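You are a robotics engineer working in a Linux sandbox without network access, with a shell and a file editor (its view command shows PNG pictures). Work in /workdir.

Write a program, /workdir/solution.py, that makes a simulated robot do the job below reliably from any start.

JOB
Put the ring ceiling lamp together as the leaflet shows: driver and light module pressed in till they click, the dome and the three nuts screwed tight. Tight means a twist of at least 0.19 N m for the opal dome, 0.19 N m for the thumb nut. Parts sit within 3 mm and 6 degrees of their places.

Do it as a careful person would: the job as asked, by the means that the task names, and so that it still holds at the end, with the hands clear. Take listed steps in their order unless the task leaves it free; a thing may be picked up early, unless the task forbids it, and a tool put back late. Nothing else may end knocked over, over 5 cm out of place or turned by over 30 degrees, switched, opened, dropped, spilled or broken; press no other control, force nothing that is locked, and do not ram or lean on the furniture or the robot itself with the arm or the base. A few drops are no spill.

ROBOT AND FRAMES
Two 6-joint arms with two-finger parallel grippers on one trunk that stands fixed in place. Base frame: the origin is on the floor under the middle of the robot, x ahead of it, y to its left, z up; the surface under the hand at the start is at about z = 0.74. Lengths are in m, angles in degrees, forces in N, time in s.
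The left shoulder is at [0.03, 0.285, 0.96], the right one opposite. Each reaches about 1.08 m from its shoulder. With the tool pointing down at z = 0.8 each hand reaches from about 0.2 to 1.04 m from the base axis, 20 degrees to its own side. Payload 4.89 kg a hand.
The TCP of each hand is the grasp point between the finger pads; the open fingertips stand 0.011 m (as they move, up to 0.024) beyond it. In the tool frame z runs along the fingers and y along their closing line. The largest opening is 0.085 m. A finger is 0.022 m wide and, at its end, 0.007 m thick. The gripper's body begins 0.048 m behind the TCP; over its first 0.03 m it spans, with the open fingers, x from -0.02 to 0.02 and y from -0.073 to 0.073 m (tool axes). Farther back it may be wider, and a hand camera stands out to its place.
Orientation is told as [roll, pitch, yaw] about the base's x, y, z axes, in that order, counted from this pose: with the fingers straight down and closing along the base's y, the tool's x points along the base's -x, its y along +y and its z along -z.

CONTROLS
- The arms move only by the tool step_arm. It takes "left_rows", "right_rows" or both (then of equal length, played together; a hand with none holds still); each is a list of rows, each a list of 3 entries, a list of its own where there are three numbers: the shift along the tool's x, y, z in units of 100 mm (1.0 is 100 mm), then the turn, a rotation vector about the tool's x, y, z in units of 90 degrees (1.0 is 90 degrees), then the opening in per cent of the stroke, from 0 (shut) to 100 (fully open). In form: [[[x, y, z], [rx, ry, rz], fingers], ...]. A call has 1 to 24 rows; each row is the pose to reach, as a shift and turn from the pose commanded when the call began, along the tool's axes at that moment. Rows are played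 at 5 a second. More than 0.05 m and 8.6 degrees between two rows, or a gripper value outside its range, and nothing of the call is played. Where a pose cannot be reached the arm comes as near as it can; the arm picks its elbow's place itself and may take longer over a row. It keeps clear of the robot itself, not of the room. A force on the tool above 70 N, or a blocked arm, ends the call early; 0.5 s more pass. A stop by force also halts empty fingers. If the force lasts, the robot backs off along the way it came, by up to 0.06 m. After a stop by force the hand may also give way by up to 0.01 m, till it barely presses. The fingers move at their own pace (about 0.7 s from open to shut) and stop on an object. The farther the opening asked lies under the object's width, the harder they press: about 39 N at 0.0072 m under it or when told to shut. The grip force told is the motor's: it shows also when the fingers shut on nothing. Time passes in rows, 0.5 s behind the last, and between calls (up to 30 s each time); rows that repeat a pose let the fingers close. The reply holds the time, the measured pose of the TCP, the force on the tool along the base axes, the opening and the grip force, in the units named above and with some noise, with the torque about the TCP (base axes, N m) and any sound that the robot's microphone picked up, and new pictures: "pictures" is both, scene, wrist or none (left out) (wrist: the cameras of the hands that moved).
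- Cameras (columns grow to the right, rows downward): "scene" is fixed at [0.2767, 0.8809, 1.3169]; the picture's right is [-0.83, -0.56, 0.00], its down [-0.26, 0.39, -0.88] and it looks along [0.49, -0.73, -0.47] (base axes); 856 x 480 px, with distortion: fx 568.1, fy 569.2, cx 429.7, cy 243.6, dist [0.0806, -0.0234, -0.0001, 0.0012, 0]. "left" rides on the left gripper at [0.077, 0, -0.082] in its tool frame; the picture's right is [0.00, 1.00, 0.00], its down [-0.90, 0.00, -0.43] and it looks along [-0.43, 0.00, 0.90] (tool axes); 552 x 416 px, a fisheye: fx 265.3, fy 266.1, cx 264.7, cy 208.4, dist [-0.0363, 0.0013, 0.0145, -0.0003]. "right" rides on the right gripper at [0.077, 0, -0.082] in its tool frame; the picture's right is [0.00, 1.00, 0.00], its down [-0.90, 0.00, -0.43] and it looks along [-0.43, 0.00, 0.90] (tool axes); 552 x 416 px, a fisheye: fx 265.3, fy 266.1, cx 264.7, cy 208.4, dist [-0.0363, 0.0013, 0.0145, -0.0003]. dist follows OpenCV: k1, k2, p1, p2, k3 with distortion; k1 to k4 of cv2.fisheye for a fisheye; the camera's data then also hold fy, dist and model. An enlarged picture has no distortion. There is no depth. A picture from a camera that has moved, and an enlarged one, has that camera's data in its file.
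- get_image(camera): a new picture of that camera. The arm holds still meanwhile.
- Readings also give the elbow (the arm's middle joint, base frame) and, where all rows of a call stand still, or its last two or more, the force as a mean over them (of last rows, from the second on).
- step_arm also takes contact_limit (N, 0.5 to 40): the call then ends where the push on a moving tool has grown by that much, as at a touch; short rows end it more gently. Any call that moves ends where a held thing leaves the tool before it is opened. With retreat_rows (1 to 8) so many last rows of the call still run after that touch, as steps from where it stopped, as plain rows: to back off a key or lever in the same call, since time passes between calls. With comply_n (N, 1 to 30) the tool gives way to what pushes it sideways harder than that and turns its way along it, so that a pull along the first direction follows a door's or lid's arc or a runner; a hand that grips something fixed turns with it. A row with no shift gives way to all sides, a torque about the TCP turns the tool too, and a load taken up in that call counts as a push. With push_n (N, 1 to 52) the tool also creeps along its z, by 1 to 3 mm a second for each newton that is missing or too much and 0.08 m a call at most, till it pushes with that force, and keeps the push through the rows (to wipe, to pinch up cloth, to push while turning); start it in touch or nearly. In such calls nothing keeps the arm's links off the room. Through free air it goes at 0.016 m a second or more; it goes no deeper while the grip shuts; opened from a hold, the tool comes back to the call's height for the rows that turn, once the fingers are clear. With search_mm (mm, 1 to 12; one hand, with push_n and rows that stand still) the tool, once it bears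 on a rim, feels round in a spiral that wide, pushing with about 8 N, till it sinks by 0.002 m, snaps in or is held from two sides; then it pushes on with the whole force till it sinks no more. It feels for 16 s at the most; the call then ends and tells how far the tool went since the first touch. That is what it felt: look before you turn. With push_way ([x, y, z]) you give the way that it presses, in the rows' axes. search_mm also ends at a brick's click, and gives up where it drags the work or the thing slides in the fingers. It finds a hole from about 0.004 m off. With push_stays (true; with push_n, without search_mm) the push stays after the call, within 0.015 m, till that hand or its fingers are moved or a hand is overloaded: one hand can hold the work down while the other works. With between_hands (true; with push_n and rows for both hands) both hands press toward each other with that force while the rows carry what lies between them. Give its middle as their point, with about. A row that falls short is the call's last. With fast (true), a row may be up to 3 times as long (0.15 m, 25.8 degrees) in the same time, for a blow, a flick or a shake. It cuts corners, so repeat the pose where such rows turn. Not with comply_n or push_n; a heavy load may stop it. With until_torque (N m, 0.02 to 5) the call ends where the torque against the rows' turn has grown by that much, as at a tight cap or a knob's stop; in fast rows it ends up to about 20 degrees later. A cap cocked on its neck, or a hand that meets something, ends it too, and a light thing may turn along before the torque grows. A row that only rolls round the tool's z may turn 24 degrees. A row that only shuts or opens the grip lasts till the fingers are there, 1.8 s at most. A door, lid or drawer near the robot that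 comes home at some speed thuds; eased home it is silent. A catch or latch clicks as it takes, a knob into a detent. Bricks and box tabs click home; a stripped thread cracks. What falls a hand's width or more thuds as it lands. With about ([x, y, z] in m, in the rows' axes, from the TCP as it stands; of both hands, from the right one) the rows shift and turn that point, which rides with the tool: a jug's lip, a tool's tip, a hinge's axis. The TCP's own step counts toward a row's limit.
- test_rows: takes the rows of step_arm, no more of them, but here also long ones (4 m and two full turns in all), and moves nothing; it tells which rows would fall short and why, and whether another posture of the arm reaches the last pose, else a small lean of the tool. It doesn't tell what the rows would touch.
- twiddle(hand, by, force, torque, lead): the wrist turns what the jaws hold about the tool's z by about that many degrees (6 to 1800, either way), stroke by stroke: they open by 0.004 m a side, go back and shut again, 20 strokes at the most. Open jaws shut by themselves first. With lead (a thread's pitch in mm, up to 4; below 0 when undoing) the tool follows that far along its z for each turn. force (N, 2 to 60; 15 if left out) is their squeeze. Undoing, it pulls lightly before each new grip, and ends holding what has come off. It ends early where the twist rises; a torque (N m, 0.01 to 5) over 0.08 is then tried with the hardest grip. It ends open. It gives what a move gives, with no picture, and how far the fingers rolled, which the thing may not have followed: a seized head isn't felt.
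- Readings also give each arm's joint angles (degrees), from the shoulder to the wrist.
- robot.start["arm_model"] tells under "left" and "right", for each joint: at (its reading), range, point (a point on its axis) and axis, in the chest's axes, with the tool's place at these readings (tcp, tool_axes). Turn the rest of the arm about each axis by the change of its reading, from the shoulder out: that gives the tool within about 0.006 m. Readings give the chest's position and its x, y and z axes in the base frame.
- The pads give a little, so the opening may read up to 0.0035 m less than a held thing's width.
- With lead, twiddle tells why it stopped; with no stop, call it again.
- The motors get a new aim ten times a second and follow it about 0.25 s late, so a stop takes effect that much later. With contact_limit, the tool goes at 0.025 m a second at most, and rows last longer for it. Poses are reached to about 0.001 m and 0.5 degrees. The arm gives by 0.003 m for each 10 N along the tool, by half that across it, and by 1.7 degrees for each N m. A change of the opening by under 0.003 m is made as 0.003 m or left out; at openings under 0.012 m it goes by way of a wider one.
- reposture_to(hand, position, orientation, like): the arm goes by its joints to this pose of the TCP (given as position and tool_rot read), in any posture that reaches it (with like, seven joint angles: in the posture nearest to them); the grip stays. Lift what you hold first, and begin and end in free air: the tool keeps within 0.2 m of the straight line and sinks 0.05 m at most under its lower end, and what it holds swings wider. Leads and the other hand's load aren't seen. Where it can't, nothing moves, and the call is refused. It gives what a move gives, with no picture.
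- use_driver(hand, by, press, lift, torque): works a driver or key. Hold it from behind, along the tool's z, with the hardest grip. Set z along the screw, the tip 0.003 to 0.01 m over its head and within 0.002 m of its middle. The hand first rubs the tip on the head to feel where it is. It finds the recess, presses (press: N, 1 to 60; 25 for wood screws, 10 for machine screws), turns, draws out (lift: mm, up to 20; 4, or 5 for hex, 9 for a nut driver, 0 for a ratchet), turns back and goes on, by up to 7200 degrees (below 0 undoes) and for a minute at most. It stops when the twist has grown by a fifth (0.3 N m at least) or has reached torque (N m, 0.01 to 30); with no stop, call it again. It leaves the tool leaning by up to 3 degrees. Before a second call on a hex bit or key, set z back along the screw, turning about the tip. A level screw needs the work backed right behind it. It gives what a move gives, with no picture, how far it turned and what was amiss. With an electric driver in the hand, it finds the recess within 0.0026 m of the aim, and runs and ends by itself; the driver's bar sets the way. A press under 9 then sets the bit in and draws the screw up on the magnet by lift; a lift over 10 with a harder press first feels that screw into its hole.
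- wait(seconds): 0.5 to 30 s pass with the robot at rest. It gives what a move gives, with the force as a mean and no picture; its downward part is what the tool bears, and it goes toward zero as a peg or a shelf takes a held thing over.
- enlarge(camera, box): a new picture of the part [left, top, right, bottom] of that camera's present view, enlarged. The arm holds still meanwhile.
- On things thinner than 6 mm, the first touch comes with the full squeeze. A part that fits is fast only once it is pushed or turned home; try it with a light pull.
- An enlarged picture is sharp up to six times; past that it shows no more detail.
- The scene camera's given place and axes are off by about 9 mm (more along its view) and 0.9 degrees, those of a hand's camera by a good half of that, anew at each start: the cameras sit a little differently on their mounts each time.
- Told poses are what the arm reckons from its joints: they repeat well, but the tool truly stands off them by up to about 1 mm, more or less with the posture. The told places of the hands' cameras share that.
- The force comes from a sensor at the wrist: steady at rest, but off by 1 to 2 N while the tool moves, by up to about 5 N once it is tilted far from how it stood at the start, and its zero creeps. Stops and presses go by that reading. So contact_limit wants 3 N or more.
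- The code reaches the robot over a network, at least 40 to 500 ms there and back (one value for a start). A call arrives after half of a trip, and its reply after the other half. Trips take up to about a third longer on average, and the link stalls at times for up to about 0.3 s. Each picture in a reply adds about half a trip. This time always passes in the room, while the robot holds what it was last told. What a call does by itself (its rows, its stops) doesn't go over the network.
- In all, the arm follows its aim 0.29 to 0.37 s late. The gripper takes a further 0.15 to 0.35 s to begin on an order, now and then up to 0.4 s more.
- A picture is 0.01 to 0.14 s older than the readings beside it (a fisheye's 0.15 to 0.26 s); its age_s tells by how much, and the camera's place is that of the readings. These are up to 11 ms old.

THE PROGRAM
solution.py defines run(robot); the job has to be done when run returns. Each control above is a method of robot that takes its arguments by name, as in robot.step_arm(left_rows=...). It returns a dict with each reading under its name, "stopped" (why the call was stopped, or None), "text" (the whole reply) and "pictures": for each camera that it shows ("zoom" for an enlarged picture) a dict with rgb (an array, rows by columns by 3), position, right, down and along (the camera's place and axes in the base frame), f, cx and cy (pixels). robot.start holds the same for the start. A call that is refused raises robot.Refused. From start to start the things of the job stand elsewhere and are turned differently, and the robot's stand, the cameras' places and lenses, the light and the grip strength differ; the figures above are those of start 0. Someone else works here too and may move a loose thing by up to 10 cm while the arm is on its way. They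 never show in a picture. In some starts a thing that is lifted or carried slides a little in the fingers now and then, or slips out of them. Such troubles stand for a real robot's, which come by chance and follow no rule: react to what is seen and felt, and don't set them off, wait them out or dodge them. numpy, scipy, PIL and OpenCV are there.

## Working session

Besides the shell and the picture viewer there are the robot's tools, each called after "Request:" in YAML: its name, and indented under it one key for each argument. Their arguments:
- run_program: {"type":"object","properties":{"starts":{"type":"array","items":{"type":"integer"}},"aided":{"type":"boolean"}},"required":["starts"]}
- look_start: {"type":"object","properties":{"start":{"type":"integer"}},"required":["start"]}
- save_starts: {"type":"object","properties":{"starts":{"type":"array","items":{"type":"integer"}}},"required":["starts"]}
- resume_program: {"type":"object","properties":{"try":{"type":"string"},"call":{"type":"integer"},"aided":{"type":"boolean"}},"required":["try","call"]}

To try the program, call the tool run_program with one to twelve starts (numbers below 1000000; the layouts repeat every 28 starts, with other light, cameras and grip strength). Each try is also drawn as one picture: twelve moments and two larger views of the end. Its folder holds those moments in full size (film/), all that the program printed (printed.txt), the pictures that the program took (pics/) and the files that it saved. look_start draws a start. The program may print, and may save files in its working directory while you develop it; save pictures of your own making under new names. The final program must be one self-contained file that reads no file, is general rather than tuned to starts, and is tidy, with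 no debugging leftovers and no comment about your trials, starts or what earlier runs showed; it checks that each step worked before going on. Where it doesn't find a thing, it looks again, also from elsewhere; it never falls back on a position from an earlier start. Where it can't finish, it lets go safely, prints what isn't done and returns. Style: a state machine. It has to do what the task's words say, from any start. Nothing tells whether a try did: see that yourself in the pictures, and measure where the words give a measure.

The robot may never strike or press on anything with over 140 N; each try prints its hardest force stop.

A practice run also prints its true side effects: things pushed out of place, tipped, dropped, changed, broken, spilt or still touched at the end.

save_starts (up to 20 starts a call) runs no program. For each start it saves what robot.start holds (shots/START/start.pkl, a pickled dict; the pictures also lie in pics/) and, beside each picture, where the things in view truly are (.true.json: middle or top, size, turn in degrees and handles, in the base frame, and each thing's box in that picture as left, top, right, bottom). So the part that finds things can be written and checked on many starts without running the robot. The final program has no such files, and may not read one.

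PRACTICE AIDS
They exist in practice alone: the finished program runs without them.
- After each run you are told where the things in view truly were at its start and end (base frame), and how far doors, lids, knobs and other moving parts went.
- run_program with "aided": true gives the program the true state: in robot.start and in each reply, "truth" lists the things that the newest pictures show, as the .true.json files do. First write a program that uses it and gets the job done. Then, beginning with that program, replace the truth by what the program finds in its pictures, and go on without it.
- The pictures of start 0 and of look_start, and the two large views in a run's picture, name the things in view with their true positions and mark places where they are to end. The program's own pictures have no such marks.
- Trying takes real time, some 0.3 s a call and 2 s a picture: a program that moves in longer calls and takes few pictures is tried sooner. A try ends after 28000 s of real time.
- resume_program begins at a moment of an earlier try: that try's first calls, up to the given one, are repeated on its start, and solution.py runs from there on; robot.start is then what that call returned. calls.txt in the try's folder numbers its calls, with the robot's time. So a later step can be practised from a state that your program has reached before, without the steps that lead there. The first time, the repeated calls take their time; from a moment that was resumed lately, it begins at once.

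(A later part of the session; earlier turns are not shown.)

```bash
cd /workdir; ls; wc -l src/*.py; cat dev/x8.py
```

```text
G0.pkl
G0_cam.pkl
ba0.py
ba1.py
build.sh
dev
e1.py
e2.py
e3.py
ed.py
edge0.py
kin.py
lay.py
lib0.py
mo.py
mont.py
off.py
pics
resume.txt
runs
shots
sl.py
solution.py
src
start0
stop.txt
t.py
t2.py
t3.py
t4.py
t5.py
t6.py
t7.py
t8.py
tq.py
tt.py
v
vis0.py
   112 src/a_head.py
   435 src/b_shapes.py
   341 src/c_view.py
   174 src/d_find.py
   198 src/e_hand.py
   210 src/f_bench.py
   626 src/g_job.py
  2096 total

def hook(job,name):
    align=Job.align; n=collections.Counter(); seed=int(job.robot.start['left_position'][2]*1e4); rng=np.random.default_rng(seed)
    def align2(self):
        part=self.step.shape
        if n[self.done]>=2 or self.done not in (8,)+(4,)*(seed%2==0): return align(self)
        n[self.done]+=1; hand=self.hand
        hand.move(hand.aim.at_height(self.ceiling))
        way=hand.path(hand.aim,self.seating().at_height(self.ceiling),.005); f=min(rng.uniform(.1,1.12),1)
        hand.move(way[int(f*(len(way)-1))]); off=apart((hand.pose@self.held).p,self.bench.lamp.pose.p)
        hand.fingers(self.grasp.width+.016); hand.rest(); hand.fingers(0.0); log('X dropped',part.name,'f %.2f off %.0f'%(f,off*1000))
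        return State.RECOVER
    Job.align=align2
    ins=Job.inspect
    def inspect(self):
        s=ins(self)
        return State.FINISH if self.done>=9 else s
    Job.inspect=inspect
    sv=Job.survey
    def survey(self):
        return State.FINISH if self.surveys>=2 and self.done else sv(self)
    Job.survey=survey
```

Request:
run_program:
  starts: [140,141,142,143,144,145,146,147,148,149]
  aided: true

```text
start 140: the program ran to its end; ended at 1320 s after 815 calls; force stops 0; side effects: none; picture: runs/036_start140/film.png
truly, at the start (base frame, m): lamp canopy middle [0.858, 0.103, 0.796], turned -90.0 degrees; cover plate middle [1.029, 0.33, 0.748], turned -92.0 degrees; small light ring middle [0.761, 0.463, 0.754], turned -18.0 degrees; large light ring middle [0.888, -0.315, 0.754], turned -59.0 degrees; spacer sleeve middle [0.875, 0.309, 0.753], turned -87.0 degrees; spacer sleeve middle [0.702, 0.079, 0.753], turned 159.0 degrees; spacer sleeve middle [0.628, 0.109, 0.753], turned -168.0 degrees; lamp driver middle [0.625, 0.191, 0.75], turned -15.0 degrees; light module middle [0.826, -0.041, 0.752], turned 120.0 degrees; opal dome middle [1.035, -0.047, 0.76], turned -82.0 degrees; thumb nut middle [0.626, -0.026, 0.749], turned -127.0 degrees; thumb nut middle [0.816, -0.105, 0.749], turned 85.0 degrees; thumb nut middle [0.67, 0.035, 0.749], turned 85.0 degrees
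truly, at the end (base frame, m): lamp canopy middle [0.836, 0.126, 0.796], turned -71.0 degrees; cover plate middle [0.836, 0.124, 0.776], turned -72.0 degrees; small light ring middle [0.836, 0.126, 0.786], turned -71.0 degrees; large light ring middle [0.835, 0.125, 0.834], turned -71.0 degrees; spacer sleeve middle [0.823, 0.061, 0.807], turned 173.0 degrees; spacer sleeve middle [0.898, 0.147, 0.807], turned 160.0 degrees; spacer sleeve middle [0.786, 0.17, 0.807], turned 162.0 degrees; opal dome middle [0.836, 0.125, 0.793], turned -36.0 degrees; thumb nut middle [0.626, -0.026, 0.749], turned -127.0 degrees; thumb nut middle [0.697, -0.088, 0.749], turned -152.0 degrees; thumb nut middle [0.62, 0.06, 0.749], turned 85.0 degrees
Not done: nut, nut, nut
done 9 t1320 cpu142 survey3 draw_l1 look22 pick22 lower9 press2 set_do11 recove2 circle5

start 141: the program ran to its end; ended at 921 s after 538 calls; force stops 0; side effects: none; picture: runs/036_start141/film.png
truly, at the start (base frame, m): lamp canopy middle [0.693, 0.139, 0.796], turned -91.0 degrees; cover plate middle [0.843, 0.368, 0.748], turned -88.0 degrees; small light ring middle [0.703, 0.579, 0.754], turned 90.0 degrees; large light ring middle [0.695, -0.274, 0.754], turned -158.0 degrees; spacer sleeve middle [0.906, 0.244, 0.753], turned 91.0 degrees; spacer sleeve middle [0.657, 0.292, 0.753], turned -136.0 degrees; spacer sleeve middle [0.604, 0.278, 0.753], turned 23.0 degrees; lamp driver middle [0.547, 0.068, 0.75], turned 69.0 degrees; light module middle [0.729, 0.006, 0.752], turned 86.0 degrees; opal dome middle [0.875, 0.068, 0.76], turned -80.0 degrees; thumb nut middle [0.598, -0.004, 0.749], turned -26.0 degrees; thumb nut middle [0.854, 0.138, 0.749], turned 100.0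 degrees; thumb nut middle [0.764, -0.067, 0.749], turned 158.0 degrees
truly, at the end (base frame, m): lamp canopy middle [0.694, 0.139, 0.796], turned -91.0 degrees; cover plate middle [0.694, 0.138, 0.776], turned -92.0 degrees; small light ring middle [0.694, 0.14, 0.786], turned 29.0 degrees; large light ring middle [0.695, 0.139, 0.834], turned -91.0 degrees; spacer sleeve middle [0.759, 0.138, 0.807], turned 91.0 degrees; spacer sleeve middle [0.661, 0.083, 0.807], turned -32.0 degrees; spacer sleeve middle [0.662, 0.196, 0.807], turned -8.0 degrees; opal dome middle [0.694, 0.139, 0.793], turned -112.0 degrees; thumb nut middle [0.579, -0.04, 0.749], turned -26.0 degrees; thumb nut middle [0.881, 0.24, 0.749], turned 100.0 degrees; thumb nut middle [0.764, -0.067, 0.749], turned 158.0 degrees
Not done: nut, nut, nut
done 9 t921 cpu82 survey2 look14 pick14 lower9 press2 set_do3 recove2 circle1

start 142: the program ran to its end; ended at 1340 s after 761 calls; force stops 0; side effects: none; picture: runs/036_start142/film.png
truly, at the start (base frame, m): lamp canopy middle [0.87, 0.104, 0.796], turned -89.0 degrees; cover plate middle [0.878, 0.306, 0.748], turned -94.0 degrees; small light ring middle [0.738, 0.551, 0.754], turned -17.0 degrees; large light ring middle [0.911, -0.251, 0.754], turned -94.0 degrees; spacer sleeve middle [0.751, 0.194, 0.753], turned 173.0 degrees; spacer sleeve middle [0.706, 0.312, 0.753], turned 22.0 degrees; spacer sleeve middle [0.645, 0.099, 0.753], turned 19.0 degrees; lamp driver middle [0.726, -0.071, 0.75], turned -172.0 degrees; light module middle [0.716, 0.032, 0.752], turned -158.0 degrees; opal dome middle [0.997, -0.038, 0.76], turned -156.0 degrees; thumb nut middle [0.826, -0.019, 0.749], turned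 -113.0 degrees; thumb nut middle [0.652, -0.121, 0.749], turned 24.0 degrees; thumb nut middle [0.743, 0.108, 0.749], turned 138.0 degrees
truly, at the end (base frame, m): lamp canopy middle [0.841, 0.136, 0.796], turned -68.0 degrees; cover plate middle [0.841, 0.135, 0.776], turned -68.0 degrees; small light ring middle [0.84, 0.136, 0.786], turned -67.0 degrees; large light ring middle [0.84, 0.136, 0.834], turned 173.0 degrees; spacer sleeve middle [0.902, 0.161, 0.807], turned -164.0 degrees; spacer sleeve middle [0.789, 0.175, 0.807], turned -14.0 degrees; spacer sleeve middle [0.832, 0.07, 0.807], turned -64.0 degrees; opal dome middle [0.841, 0.136, 0.793], turned -165.0 degrees; thumb nut middle [0.76, -0.06, 0.749], turned -113.0 degrees; thumb nut middle [0.652, -0.121, 0.749], turned 24.0 degrees; thumb nut middle [0.619, 0.021, 0.749], turned 139.0 degrees
Not done: nut, nut, nut
done 9 t1340 cpu121 survey2 look20 pick22 set_do8 draw_l1 lower9 press2 recove5 circle3

start 143: the program ran to its end; ended at 863 s after 516 calls; force stops 0; side effects: none; picture: runs/036_start143/film.png
truly, at the start (base frame, m): lamp canopy middle [0.677, 0.142, 0.796], turned -86.0 degrees; cover plate middle [0.847, 0.341, 0.748], turned -93.0 degrees; small light ring middle [0.595, 0.546, 0.754], turned -67.0 degrees; large light ring middle [0.717, -0.311, 0.754], turned 168.0 degrees; spacer sleeve middle [0.509, 0.385, 0.753], turned 99.0 degrees; spacer sleeve middle [0.622, -0.05, 0.753], turned -118.0 degrees; spacer sleeve middle [0.667, 0.281, 0.753], turned 61.0 degrees; lamp driver middle [0.498, 0.289, 0.75], turned 139.0 degrees; light module middle [0.843, 0.183, 0.752], turned -4.0 degrees; opal dome middle [0.833, -0.022,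 0.76], turned -125.0 degrees; thumb nut middle [0.606, 0.341, 0.749], turned 164.0 degrees; thumb nut middle [0.899, 0.167, 0.749], turned -149.0 degrees; thumb nut middle [0.908, -0.033, 0.749], turned 117.0 degrees
truly, at the end (base frame, m): lamp canopy middle [0.679, 0.143, 0.796], turned -88.0 degrees; cover plate middle [0.679, 0.142, 0.776], turned -88.0 degrees; small light ring middle [0.678, 0.143, 0.786], turned -88.0 degrees; large light ring middle [0.678, 0.143, 0.834], turned -87.0 degrees; spacer sleeve middle [0.745, 0.146, 0.807], turned 87.0 degrees; spacer sleeve middle [0.648, 0.084, 0.807], turned -25.0 degrees; spacer sleeve middle [0.643, 0.198, 0.807], turned 95.0 degrees; opal dome middle [0.679, 0.143, 0.793], turned -166.0 degrees; thumb nut middle [0.606, 0.341, 0.749], turned 164.0 degrees; thumb nut middle [0.899, 0.167, 0.749], turned -149.0 degrees; thumb nut middle [0.762, -0.06, 0.749], turned 117.0 degrees
Not done: nut, nut, nut
done 9 t863 cpu80 survey2 look13 pick13 lower9 press2 set_do2 recove2 circle1

start 144: the program ran to its end; ended at 1423 s after 835 calls; force stops 0; side effects: none; picture: runs/036_start144/film.png
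truly, at the start (base frame, m): lamp canopy middle [0.804, 0.052, 0.796], turned -96.0 degrees; cover plate middle [0.95, 0.253, 0.748], turned -86.0 degrees; small light ring middle [0.671, 0.432, 0.754], turned -64.0 degrees; large light ring middle [0.707, -0.365, 0.754], turned -53.0 degrees; spacer sleeve middle [0.673, 0.142, 0.753], turned 113.0 degrees; spacer sleeve middle [0.833, 0.29, 0.753], turned 76.0 degrees; spacer sleeve middle [0.881, 0.451, 0.753], turned 20.0 degrees; lamp driver middle [0.788, 0.231, 0.75], turned 30.0 degrees; light module middle [0.612, -0.021, 0.752], turned 164.0 degrees; opal dome middle [0.857, -0.109, 0.76], turned 7.0 degrees; thumb nut middle [0.588, 0.043, 0.749], turned -56.0 degrees; thumb nut middle [0.683, -0.086, 0.749], turned 94.0 degrees; thumb nut middle [0.977, 0.093, 0.749], turned -19.0 degrees
truly, at the end (base frame, m): lamp canopy middle [0.8, 0.062, 0.796], turned -92.0 degrees; cover plate middle [0.799, 0.062, 0.776], turned 147.0 degrees; small light ring middle [0.799, 0.062, 0.786], turned -92.0 degrees; large light ring middle [0.801, 0.062, 0.834], turned 28.0 degrees; spacer sleeve middle [0.765, 0.007, 0.807], turned -178.0 degrees; spacer sleeve middle [0.769, 0.121, 0.807], turned 5.0 degrees; spacer sleeve middle [0.865, 0.06, 0.807], turned 4.0 degrees; opal dome middle [0.8, 0.062, 0.793], turned -8.0 degrees; thumb nut middle [0.588, 0.043, 0.749], turned -56.0 degrees; thumb nut middle [0.661, -0.097, 0.749], turned 96.0 degrees; thumb nut middle [0.9, 0.32, 0.749], turned -19.0 degrees
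Not done: nut, nut, nut
done 9 t1423 cpu129 survey2 draw_l1 look24 pick24 lower10 press2 set_do8 recove6 circle3

start 145: the program ran to its end; ended at 1492 s after 912 calls; force stops 0; side effects: none; picture: runs/036_start145/film.png
truly, at the start (base frame, m): lamp canopy middle [0.784, 0.029, 0.796], turned -93.0 degrees; cover plate middle [0.934, 0.255, 0.748], turned -97.0 degrees; small light ring middle [0.843, 0.395, 0.754], turned -103.0 degrees; large light ring middle [0.832, -0.356, 0.754], turned 35.0 degrees; spacer sleeve middle [0.643, -0.085, 0.753], turned 85.0 degrees; spacer sleeve middle [0.584, -0.021, 0.753], turned 116.0 degrees; spacer sleeve middle [0.835, -0.089, 0.753], turned -65.0 degrees; lamp driver middle [0.737, 0.159, 0.75], turned -5.0 degrees; light module middle [0.577, -0.079, 0.752], turned -25.0 degrees; opal dome middle [0.951, 0.057, 0.76], turned 43.0 degrees; thumb nut middle [0.799, -0.135, 0.749], turned 77.0 degrees; thumb nut middle [0.954, -0.136, 0.749], turned 23.0 degrees; thumb nut middle [0.904, -0.082, 0.749], turned 165.0 degrees
truly, at the end (base frame, m): lamp canopy middle [0.785, 0.029, 0.796], turned -94.0 degrees; cover plate middle [0.785, 0.028, 0.776], turned -94.0 degrees; small light ring middle [0.785, 0.029, 0.786], turned -94.0 degrees; large light ring middle [0.784, 0.029, 0.834], turned 26.0 degrees; spacer sleeve middle [0.756, 0.088, 0.807], turned 50.0 degrees; spacer sleeve middle [0.748, -0.026, 0.807], turned -153.0 degrees; spacer sleeve middle [0.851, 0.024, 0.807], turned -26.0 degrees; opal dome middle [0.785, 0.029, 0.793], turned -18.0 degrees; thumb nut middle [0.681, -0.159, 0.749], turned 77.0 degrees; thumb nut middle [0.622, -0.2, 0.749], turned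 22.0 degrees; thumb nut middle [0.713, 0.245, 0.752], turned -51.0 degrees
Not done: nut, nut, nut
done 9 t1492 cpu154 survey2 look28 pick27 recove6 set_do12 lower9 press2 circle3

start 146: the program ran to its end; ended at 962 s after 605 calls; force stops 0; side effects: ringlamp large was dropped, not set down; ringlamp small was dropped, not set down; picture: runs/036_start146/film.png
truly, at the start (base frame, m): lamp canopy middle [0.747, 0.167, 0.796], turned 3.0 degrees; cover plate middle [0.847, 0.373, 0.748], turned -90.0 degrees; small light ring middle [0.715, 0.621, 0.754], turned -1.0 degrees; large light ring middle [0.683, -0.194, 0.754], turned 174.0 degrees; spacer sleeve middle [0.574, 0.345, 0.753], turned -125.0 degrees; spacer sleeve middle [0.615, 0.405, 0.753], turned 23.0 degrees; spacer sleeve middle [0.874, 0.228, 0.753], turned 89.0 degrees; lamp driver middle [0.594, 0.104, 0.75], turned -159.0 degrees; light module middle [0.616, 0.184, 0.752], turned -77.0 degrees; opal dome middle [0.893, 0.119, 0.76], turned -28.0 degrees; thumb nut middle [0.531, 0.283, 0.749], turned -78.0 degrees; thumb nut middle [0.701, -0.011, 0.749], turned -95.0 degrees; thumb nut middle [0.654, 0.013, 0.749], turned -58.0 degrees
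truly, at the end (base frame, m): lamp canopy middle [0.747, 0.167, 0.796], turned 2.0 degrees; cover plate middle [0.747, 0.166, 0.776], turned -118.0 degrees; small light ring middle [0.747, 0.167, 0.786], turned 2.0 degrees; large light ring middle [0.747, 0.167, 0.834], turned -117.0 degrees; spacer sleeve middle [0.744, 0.232, 0.807], turned 148.0 degrees; spacer sleeve middle [0.691, 0.131, 0.807], turned 42.0 degrees; spacer sleeve middle [0.805, 0.136, 0.807], turned 41.0 degrees; opal dome middle [0.747, 0.167, 0.793], turned -127.0 degrees; thumb nut middle [0.531, 0.283, 0.749], turned -78.0 degrees; thumb nut middle [0.541, -0.059, 0.749], turned -95.0 degrees; thumb nut middle [0.601, 0.001, 0.749], turned -58.0 degrees
Not done: nut, nut, nut
done 9 t962 cpu96 survey2 look18 pick17 lower9 press2 recove4 circle1 set_do3

start 147: the program ran to its end; ended at 1687 s after 832 calls; force stops 0; side effects: ringlamp large was dropped, not set down; ringlamp small was dropped, not set down; picture: runs/036_start147/film.png
truly, at the start (base frame, m): lamp canopy middle [0.766, 0.113, 0.796], turned -87.0 degrees; cover plate middle [0.892, 0.475, 0.748], turned 23.0 degrees; small light ring middle [0.656, 0.388, 0.754], turned -95.0 degrees; large light ring middle [0.734, -0.302, 0.754], turned 98.0 degrees; spacer sleeve middle [0.581, 0.209, 0.753], turned 44.0 degrees; spacer sleeve middle [0.573, 0.16, 0.753], turned 17.0 degrees; spacer sleeve middle [0.825, -0.014, 0.753], turned -69.0 degrees; lamp driver middle [0.657, -0.068, 0.75], turned 82.0 degrees; light module middle [0.896, -0.047, 0.752], turned -88.0 degrees; opal dome middle [0.941, 0.031, 0.76], turned -114.0 degrees; thumb nut middle [0.952, -0.049, 0.749], turned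 139.0 degrees; thumb nut middle [0.931, -0.153, 0.749], turned 93.0 degrees; thumb nut middle [0.536, 0.064, 0.749], turned 167.0 degrees
truly, at the end (base frame, m): lamp canopy middle [0.766, 0.113, 0.796], turned -88.0 degrees; cover plate middle [0.767, 0.113, 0.776], turned 32.0 degrees; small light ring middle [0.766, 0.113, 0.786], turned -87.0 degrees; large light ring middle [0.765, 0.113, 0.834], turned 153.0 degrees; spacer sleeve middle [0.73, 0.168, 0.807], turned -59.0 degrees; spacer sleeve middle [0.735, 0.054, 0.807], turned 93.0 degrees; spacer sleeve middle [0.832, 0.116, 0.807], turned -8.0 degrees; opal dome middle [0.766, 0.113, 0.793], turned -140.0 degrees; thumb nut middle [0.721, -0.101, 0.749], turned 139.0 degrees; thumb nut middle [0.64, -0.121, 0.749], turned 93.0 degrees; thumb nut middle [0.536, 0.064, 0.749], turned 167.0 degrees
Not done: nut, nut, nut
done 9 t1687 cpu148 survey4 look22 pick22 lower9 press2 recove5 set_do7 circle5

start 148: the program ran to its end; ended at 1092 s after 587 calls; force stops 0; side effects: none; picture: runs/036_start148/film.png
truly, at the start (base frame, m): lamp canopy middle [0.749, 0.16, 0.796], turned -89.0 degrees; cover plate middle [0.879, 0.36, 0.748], turned -80.0 degrees; small light ring middle [0.593, 0.538, 0.754], turned -102.0 degrees; large light ring middle [0.744, -0.227, 0.754], turned 93.0 degrees; spacer sleeve middle [0.555, 0.248, 0.753], turned -49.0 degrees; spacer sleeve middle [0.657, 0.368, 0.753], turned -43.0 degrees; spacer sleeve middle [0.722, 0.364, 0.753], turned -106.0 degrees; lamp driver middle [0.526, 0.11, 0.75], turned 35.0 degrees; light module middle [0.65, -0.041, 0.752], turned -89.0 degrees; opal dome middle [0.92, 0.18, 0.76], turned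 178.0 degrees; thumb nut middle [0.938, 0.022, 0.749], turned -98.0 degrees; thumb nut middle [0.592, 0.203, 0.749], turned -4.0 degrees; thumb nut middle [0.608, 0.067, 0.749], turned -20.0 degrees
truly, at the end (base frame, m): lamp canopy middle [0.75, 0.159, 0.796], turned -89.0 degrees; cover plate middle [0.75, 0.158, 0.776], turned -90.0 degrees; small light ring middle [0.75, 0.159, 0.786], turned 150.0 degrees; large light ring middle [0.751, 0.159, 0.834], turned 151.0 degrees; spacer sleeve middle [0.816, 0.16, 0.807], turned -14.0 degrees; spacer sleeve middle [0.716, 0.217, 0.807], turned -80.0 degrees; spacer sleeve middle [0.717, 0.102, 0.807], turned -52.0 degrees; opal dome middle [0.75, 0.159, 0.793], turned 123.0 degrees; thumb nut middle [0.681, -0.041, 0.749], turned -98.0 degrees; thumb nut middle [0.54, 0.139, 0.749], turned 82.0 degrees; thumb nut middle [0.56, 0.06, 0.749], turned -20.0 degrees
Not done: large ring, nut, nut, nut
done 8 t1092 cpu111 survey5 look16 pick14 lower8 press2 set_do4 recove2 circle3

start 149: the program ran to its end; ended at 748 s after 375 calls; force stops 0; side effects: none; picture: runs/036_start149/film.png
truly, at the start (base frame, m): lamp canopy middle [0.76, 0.041, 0.796], turned -87.0 degrees; cover plate middle [0.907, 0.29, 0.748], turned -77.0 degrees; small light ring middle [0.588, 0.41, 0.754], turned 149.0 degrees; large light ring middle [0.799, -0.336, 0.754], turned 9.0 degrees; spacer sleeve middle [0.637, 0.018, 0.753], turned -103.0 degrees; spacer sleeve middle [0.573, 0.012, 0.753], turned 12.0 degrees; spacer sleeve middle [0.733, -0.092, 0.753], turned -157.0 degrees; lamp driver middle [0.554, 0.173, 0.75], turned 150.0 degrees; light module middle [0.647, -0.096, 0.752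], turned -162.0 degrees; opal dome middle [0.947, -0.105, 0.76], turned -32.0 degrees; thumb nut middle [0.884, -0.027, 0.749], turned 146.0 degrees; thumb nut middle [0.578, -0.152, 0.749], turned 59.0 degrees; thumb nut middle [0.67, 0.173, 0.749], turned -134.0 degrees
truly, at the end (base frame, m): lamp canopy middle [0.764, 0.216, 0.796], turned -75.0 degrees; cover plate middle [0.763, 0.215, 0.776], turned -75.0 degrees; small light ring middle [0.764, 0.216, 0.786], turned 45.0 degrees; large light ring middle [0.799, -0.336, 0.754], turned 9.0 degrees; spacer sleeve middle [0.637, 0.018, 0.753], turned -103.0 degrees; spacer sleeve middle [0.573, 0.012, 0.753], turned 12.0 degrees; spacer sleeve middle [0.733, -0.092, 0.753], turned -157.0 degrees; opal dome middle [0.763, 0.216, 0.793], turned -44.0 degrees; thumb nut middle [0.681, -0.16, 0.749], turned 147.0 degrees; thumb nut middle [0.578, -0.152, 0.749], turned 59.0 degrees; thumb nut middle [0.67, 0.173, 0.749], turned -134.0 degrees
Not done: small ring, sleeve, sleeve, sleeve, large ring, nut, nut, nut
done 4 t748 cpu73 survey2 look9 pick9 lower4 press2 set_do3 recove2 circle1
```

```bash
cd /workdir; ls runs/036_start148 | head -30; tail -n 60 runs/036_start148/log.txt | cut -c1-220
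```

```text
calls.txt
cp.pkl
f001.jpg
f002.jpg
f003.jpg
f004.jpg
f005.jpg
f006.jpg
f007.jpg
f008.jpg
f009.jpg
f010.jpg
f011.jpg
f012.jpg
f013.jpg
f014.jpg
f015.jpg
f016.jpg
f017.jpg
f018.jpg
f019.jpg
f020.jpg
f021.jpg
f022.jpg
f023.jpg
f024.jpg
f025.jpg
f026.jpg
f027.jpg
f028.jpg
     f083 pic416 spot_held nut (561.1 60.2 759.3 l0.1,-0.3 y10.0) sh 0.90 n 41 held (0.1 0.5 29.3 l-0.2,-0.1 y-15.5)
     c420 l con4 p[559.9, 60.1, 769.7] F[0.3, -0.7, 0.8] T[0.1, 0.05, 0.01] w24.8 g37 row 8: CONTACT 
c422 t760 cpu65 CHOOSE large ring w41.6
c422 t760 cpu65 LOOK large ring w41.6 [nut (590.4 203.1 740.0 l0.0,0.0 y0.0) aside]
     f084 pic427 identify nut (591.9 203.6 740.0 l0.0,0.0 y0.2) sh 0.99 n 72 next nut on its head 0.89, nut on its side 0.55
c427 t766 cpu67 PICK large ring w85.3
     grasp ('left', '(591.9 203.6 768.9 l0.0,0.0 y-14.8)', 0.025, False, 'roll -5 stretch 0.463')
     f085 pic430 spot nut (591.6 203.3 740.2 l0.0,0.0 y-3.9) sh 0.97 n 72
     c437 l  p[591.8, 202.6, 814.8] F[-0.2, -1.5, 0.0] T[0.21, -0.04, -0.01] w0.0 g29 row 4: the held thing left the tool 
c437 t784 cpu67 RECOVER large ring w0.0
c443 t796 cpu67 INSPECT large ring w85.3
     f086 pic446 spot lamp (750.1 160.4 740.0 l0.0,-0.0 y-90.0) sh 0.84 n 547
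     lamp (750.1 160.4 740.0 l0.0,0.0 y-89.9)
c446 t800 cpu68 SEARCH large ring w85.3
c456 t818 cpu68 CHOOSE large ring w85.3
c456 t818 cpu69 LOOK large ring w85.3 [nut (574.4 129.6 740.0 l0.0,0.0 y0.0) aside]
     f087 pic460 identify nut (575.9 130.3 740.0 l0.0,-0.0 y-6.9) sh 0.99 n 72 next nut on its head 0.96, nut on its side 0.55
c460 t823 cpu70 PICK large ring w85.3
     grasp ('left', '(575.9 130.3 768.9 l0.0,-0.0 y-21.9)', 0.025, False, 'roll -5 stretch 0.480')
     f088 pic463 spot nut (576.1 130.4 740.1 l0.0,-0.0 y-8.6) sh 0.97 n 72
     f089 pic472 spot_held nut (575.3 130.3 785.4 l0.1,-0.2 y-8.7) sh 0.93 n 41 held (0.5 0.6 29.2 l-0.1,0.0 y-13.1)
c472 t842 cpu71 SET_DOWN large ring w24.8
     f090 pic475 spot_held nut (539.9 139.7 759.9 l0.1,-0.3 y-8.7) sh 0.95 n 41 held (0.4 0.5 29.3 l-0.1,-0.0 y-13.1)
     c478 l con4 p[539.8, 138.9, 769.5] F[0.7, -1.1, 0.6] T[0.17, 0.06, 0.02] w24.8 g36 row 7: CONTACT 
c480 t856 cpu71 CHOOSE large ring w41.6
c480 t856 cpu72 LOOK large ring w41.6 [large ring (744.5 -226.9 740.0 l0.0,0.0 y93.5)]
     f091 pic484 identify large ring (744.2 -226.5 739.4 l0.0,0.0 y93.0) sh 0.93 n 227 next 
c484 t864 cpu72 PICK large ring w85.3
     grasp ('left', '(724.8 -103.4 771.8 l0.0,0.0 y9.0)', 0.011, True, 'roll 39 stretch 0.739')
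     f092 pic487 spot large ring (743.2 -227.9 739.3 l0.0,0.0 y93.0) sh 0.94 n 228
     f093 pic493 spot_held large ring (739.2 -227.7 783.3 l0.5,-0.0 y91.1) sh 0.99 n 74 held (4.2 -124.0 32.7 l-0.3,-0.3 y-82.0)
c493 t879 cpu73 ALIGN large ring w9.9
X dropped large ring f 1.00 off 1
c499 t892 cpu73 RECOVER large ring w0.0
c504 t900 cpu73 INSPECT large ring w85.3
     f094 pic507 spot lamp (750.1 160.1 740.0 l0.0,-0.0 y-90.0) sh 0.72 n 547
     lamp (750.0 160.1 740.0 l0.0,0.0 y-89.8)
c507 t903 cpu73 SEARCH large ring w85.3
c507 t903 cpu73 CIRCLE large ring w85.3
     askew large ring (727.8 177.5 765.9 l16.5,27.2 y42.1) sh 0.23 n 385
c517 t920 cpu83 CHOOSE large ring w85.3
c517 t920 cpu84 SURVEY large ring w85.3
     things nut(680,-40 q0.6) nut(560,60 q0.6) nut(540,140 q0.5)
c529 t952 cpu85 SEARCH large ring w85.3
c529 t952 cpu85 CIRCLE large ring w85.3
     askew large ring (734.2 177.0 771.2 l17.1,22.0 y37.8) sh 0.25 n 370
c539 t971 cpu95 CHOOSE large ring w85.3
c539 t971 cpu96 SURVEY large ring w85.3
     things nut(680,-40 q0.6) nut(560,60 q0.6) nut(540,140 q0.5) large ring(791,249 q1.0)
c568 t1039 cpu99 CHOOSE large ring w85.3
c568 t1039 cpu99 LOOK large ring w85.3 [large ring (791.1 248.5 740.0 l0.0,0.0 y0.0)]
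     f097 pic572 identify large ring (770.7 63.2 740.0 l0.0,0.0 y116.2) sh 0.24 n 103 next 
c572 t1049 cpu100 CIRCLE large ring w85.3
     askew large ring (763.5 135.5 763.3 l-25.6,-12.3 y13.1) sh 0.30 n 432
c582 t1068 cpu110 CHOOSE large ring w85.3
c582 t1068 cpu110 LOOK large ring w85.3 [large ring (761.9 49.7 740.0 l0.0,0.0 y0.0)]
c586 t1086 cpu110 CHOOSE large ring w85.3
c586 t1086 cpu111 SURVEY large ring w85.3
     things nut(680,-40 q0.6) nut(560,60 q0.6) nut(540,140 q0.5)
c586 t1086 cpu111 FINISH large ring w85.3
```

```bash
cd /workdir; tail -n 50 runs/036_start149/log.txt | cut -c1-220
```

```text
c272 t536 cpu45 PICK small ring w84.7
     grasp ('right', '(882.0 -26.9 769.6 l-0.5,-5.0 y-6.2)', 0.025, False, 'roll -24 stretch 0.786')
     f046 pic279 spot nut (883.8 -26.8 740.2 l-0.0,0.0 y25.5) sh 0.96 n 72
     f047 pic288 spot_held nut (882.7 -26.4 786.7 l-0.0,-0.5 y25.7) sh 0.94 n 32 held (1.8 0.3 27.5 l-0.3,4.5 y-32.2)
c288 t570 cpu45 SET_DOWN small ring w24.5
     f048 pic291 spot_held nut (680.5 -159.3 760.2 l0.1,-0.2 y25.9) sh 0.94 n 32 held (1.8 0.3 27.5 l-0.4,4.4 y-32.2)
     c294 r con4 p[680.1, -159.8, 769.6] F[0.3, 0.0, 0.6] T[0.03, 0.02, -0.02] w24.5 g28 row 6 (right hand): CONTACT 
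c296 t586 cpu46 CHOOSE small ring w41.5
c296 t586 cpu46 LOOK small ring w41.5 [small ring (590.2 417.3 740.0 l0.0,0.0 y0.0)]
     f049 pic301 identify small ring (588.0 410.1 739.4 l0.0,0.0 y29.0) sh 0.90 n 216 next 
c301 t597 cpu47 PICK small ring w84.7
     grasp ('left', '(596.2 315.9 771.7 l0.0,0.0 y5.0)', 0.011, True, 'roll 2 stretch 0.435')
     f050 pic304 spot small ring (588.0 410.6 739.1 l-0.0,0.0 y28.9) sh 0.89 n 222
     f051 pic313 spot_held small ring (588.3 410.2 784.2 l-0.4,0.2 y28.4) sh 0.92 n 156 held (-0.8 94.2 32.4 l0.1,0.3 y-23.1)
c313 t617 cpu48 ALIGN small ring w10.3
X dropped small ring f 1.00 off 0
c318 t630 cpu48 RECOVER small ring w0.0
c324 t639 cpu48 INSPECT small ring w84.7
     f052 pic327 spot lamp (761.5 41.6 740.0 l0.0,-0.0 y-88.3) sh 0.85 n 277
     lamp (761.4 41.6 740.0 l0.0,0.0 y-88.2)
c327 t643 cpu49 SEARCH small ring w84.7
c327 t643 cpu49 CIRCLE small ring w84.7
     askew small ring (761.0 41.0 770.2 l-0.1,-0.1 y31.6) sh 0.78 n 470
c337 t661 cpu60 PICK small ring w85.2
     grasp ('left', '(768.1 135.4 802.3 l-0.1,-0.1 y-4.4)', 0.011, False, 'roll 8 stretch 0.657')
     f054 pic340 spot small ring (760.7 39.8 770.4 l-0.1,-0.1 y31.9) sh 0.71 n 160
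     f055 pic351 spot_held small ring (763.4 39.9 890.4 l2.0,-2.4 y31.4) sh 0.13 n 152 held (-2.4 -94.4 32.0 l-2.6,-2.0 y-35.6)
c351 t699 cpu61 SET_DOWN small ring w21.6
     c352 l  p[760.5, 334.4, 913.5] F[0.1, 0.7, 0.1] T[-0.1, 0.0, -0.02] w0.0 g23 row 7: the held thing left the tool 
c352 t702 cpu61 RECOVER small ring w0.0
c357 t709 cpu61 INSPECT small ring w85.2
     f056 pic360 spot lamp (758.4 36.4 740.0 l0.0,-0.0 y-87.8) sh 0.03 n 277
     lamp None
     f057 pic361 spot lamp (773.3 150.4 740.0 l-0.0,-0.0 y154.7) sh 0.19 n 272
     lamp None
     f058 pic364 spot lamp (765.8 45.4 740.0 l0.0,-0.0 y-86.8) sh 0.01 n 306
     lamp None
     f059 pic365 spot lamp (770.4 145.9 740.0 l-0.0,-0.0 y-87.3) sh 0.19 n 305
     lamp None
     f060 pic368 spot lamp (765.0 36.2 740.0 l0.0,-0.0 y-88.0) sh 0.02 n 276
     lamp None
     f061 pic369 spot lamp (715.0 115.0 740.0 l0.0,0.0 y-88.3) sh 0.12 n 278
     lamp None
     f062 pic372 spot lamp (764.8 43.9 740.0 l-0.0,0.0 y-88.2) sh 0.00 n 276
     lamp None
     f063 pic373 spot lamp (769.3 151.5 740.0 l-0.0,-0.0 y37.9) sh 0.19 n 259
     lamp None
c373 t738 cpu73 GIVE_UP small ring w85.2
c373 t738 cpu73 PUT_DOWN small ring w85.2
c373 t738 cpu73 FINISH small ring w85.2
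```

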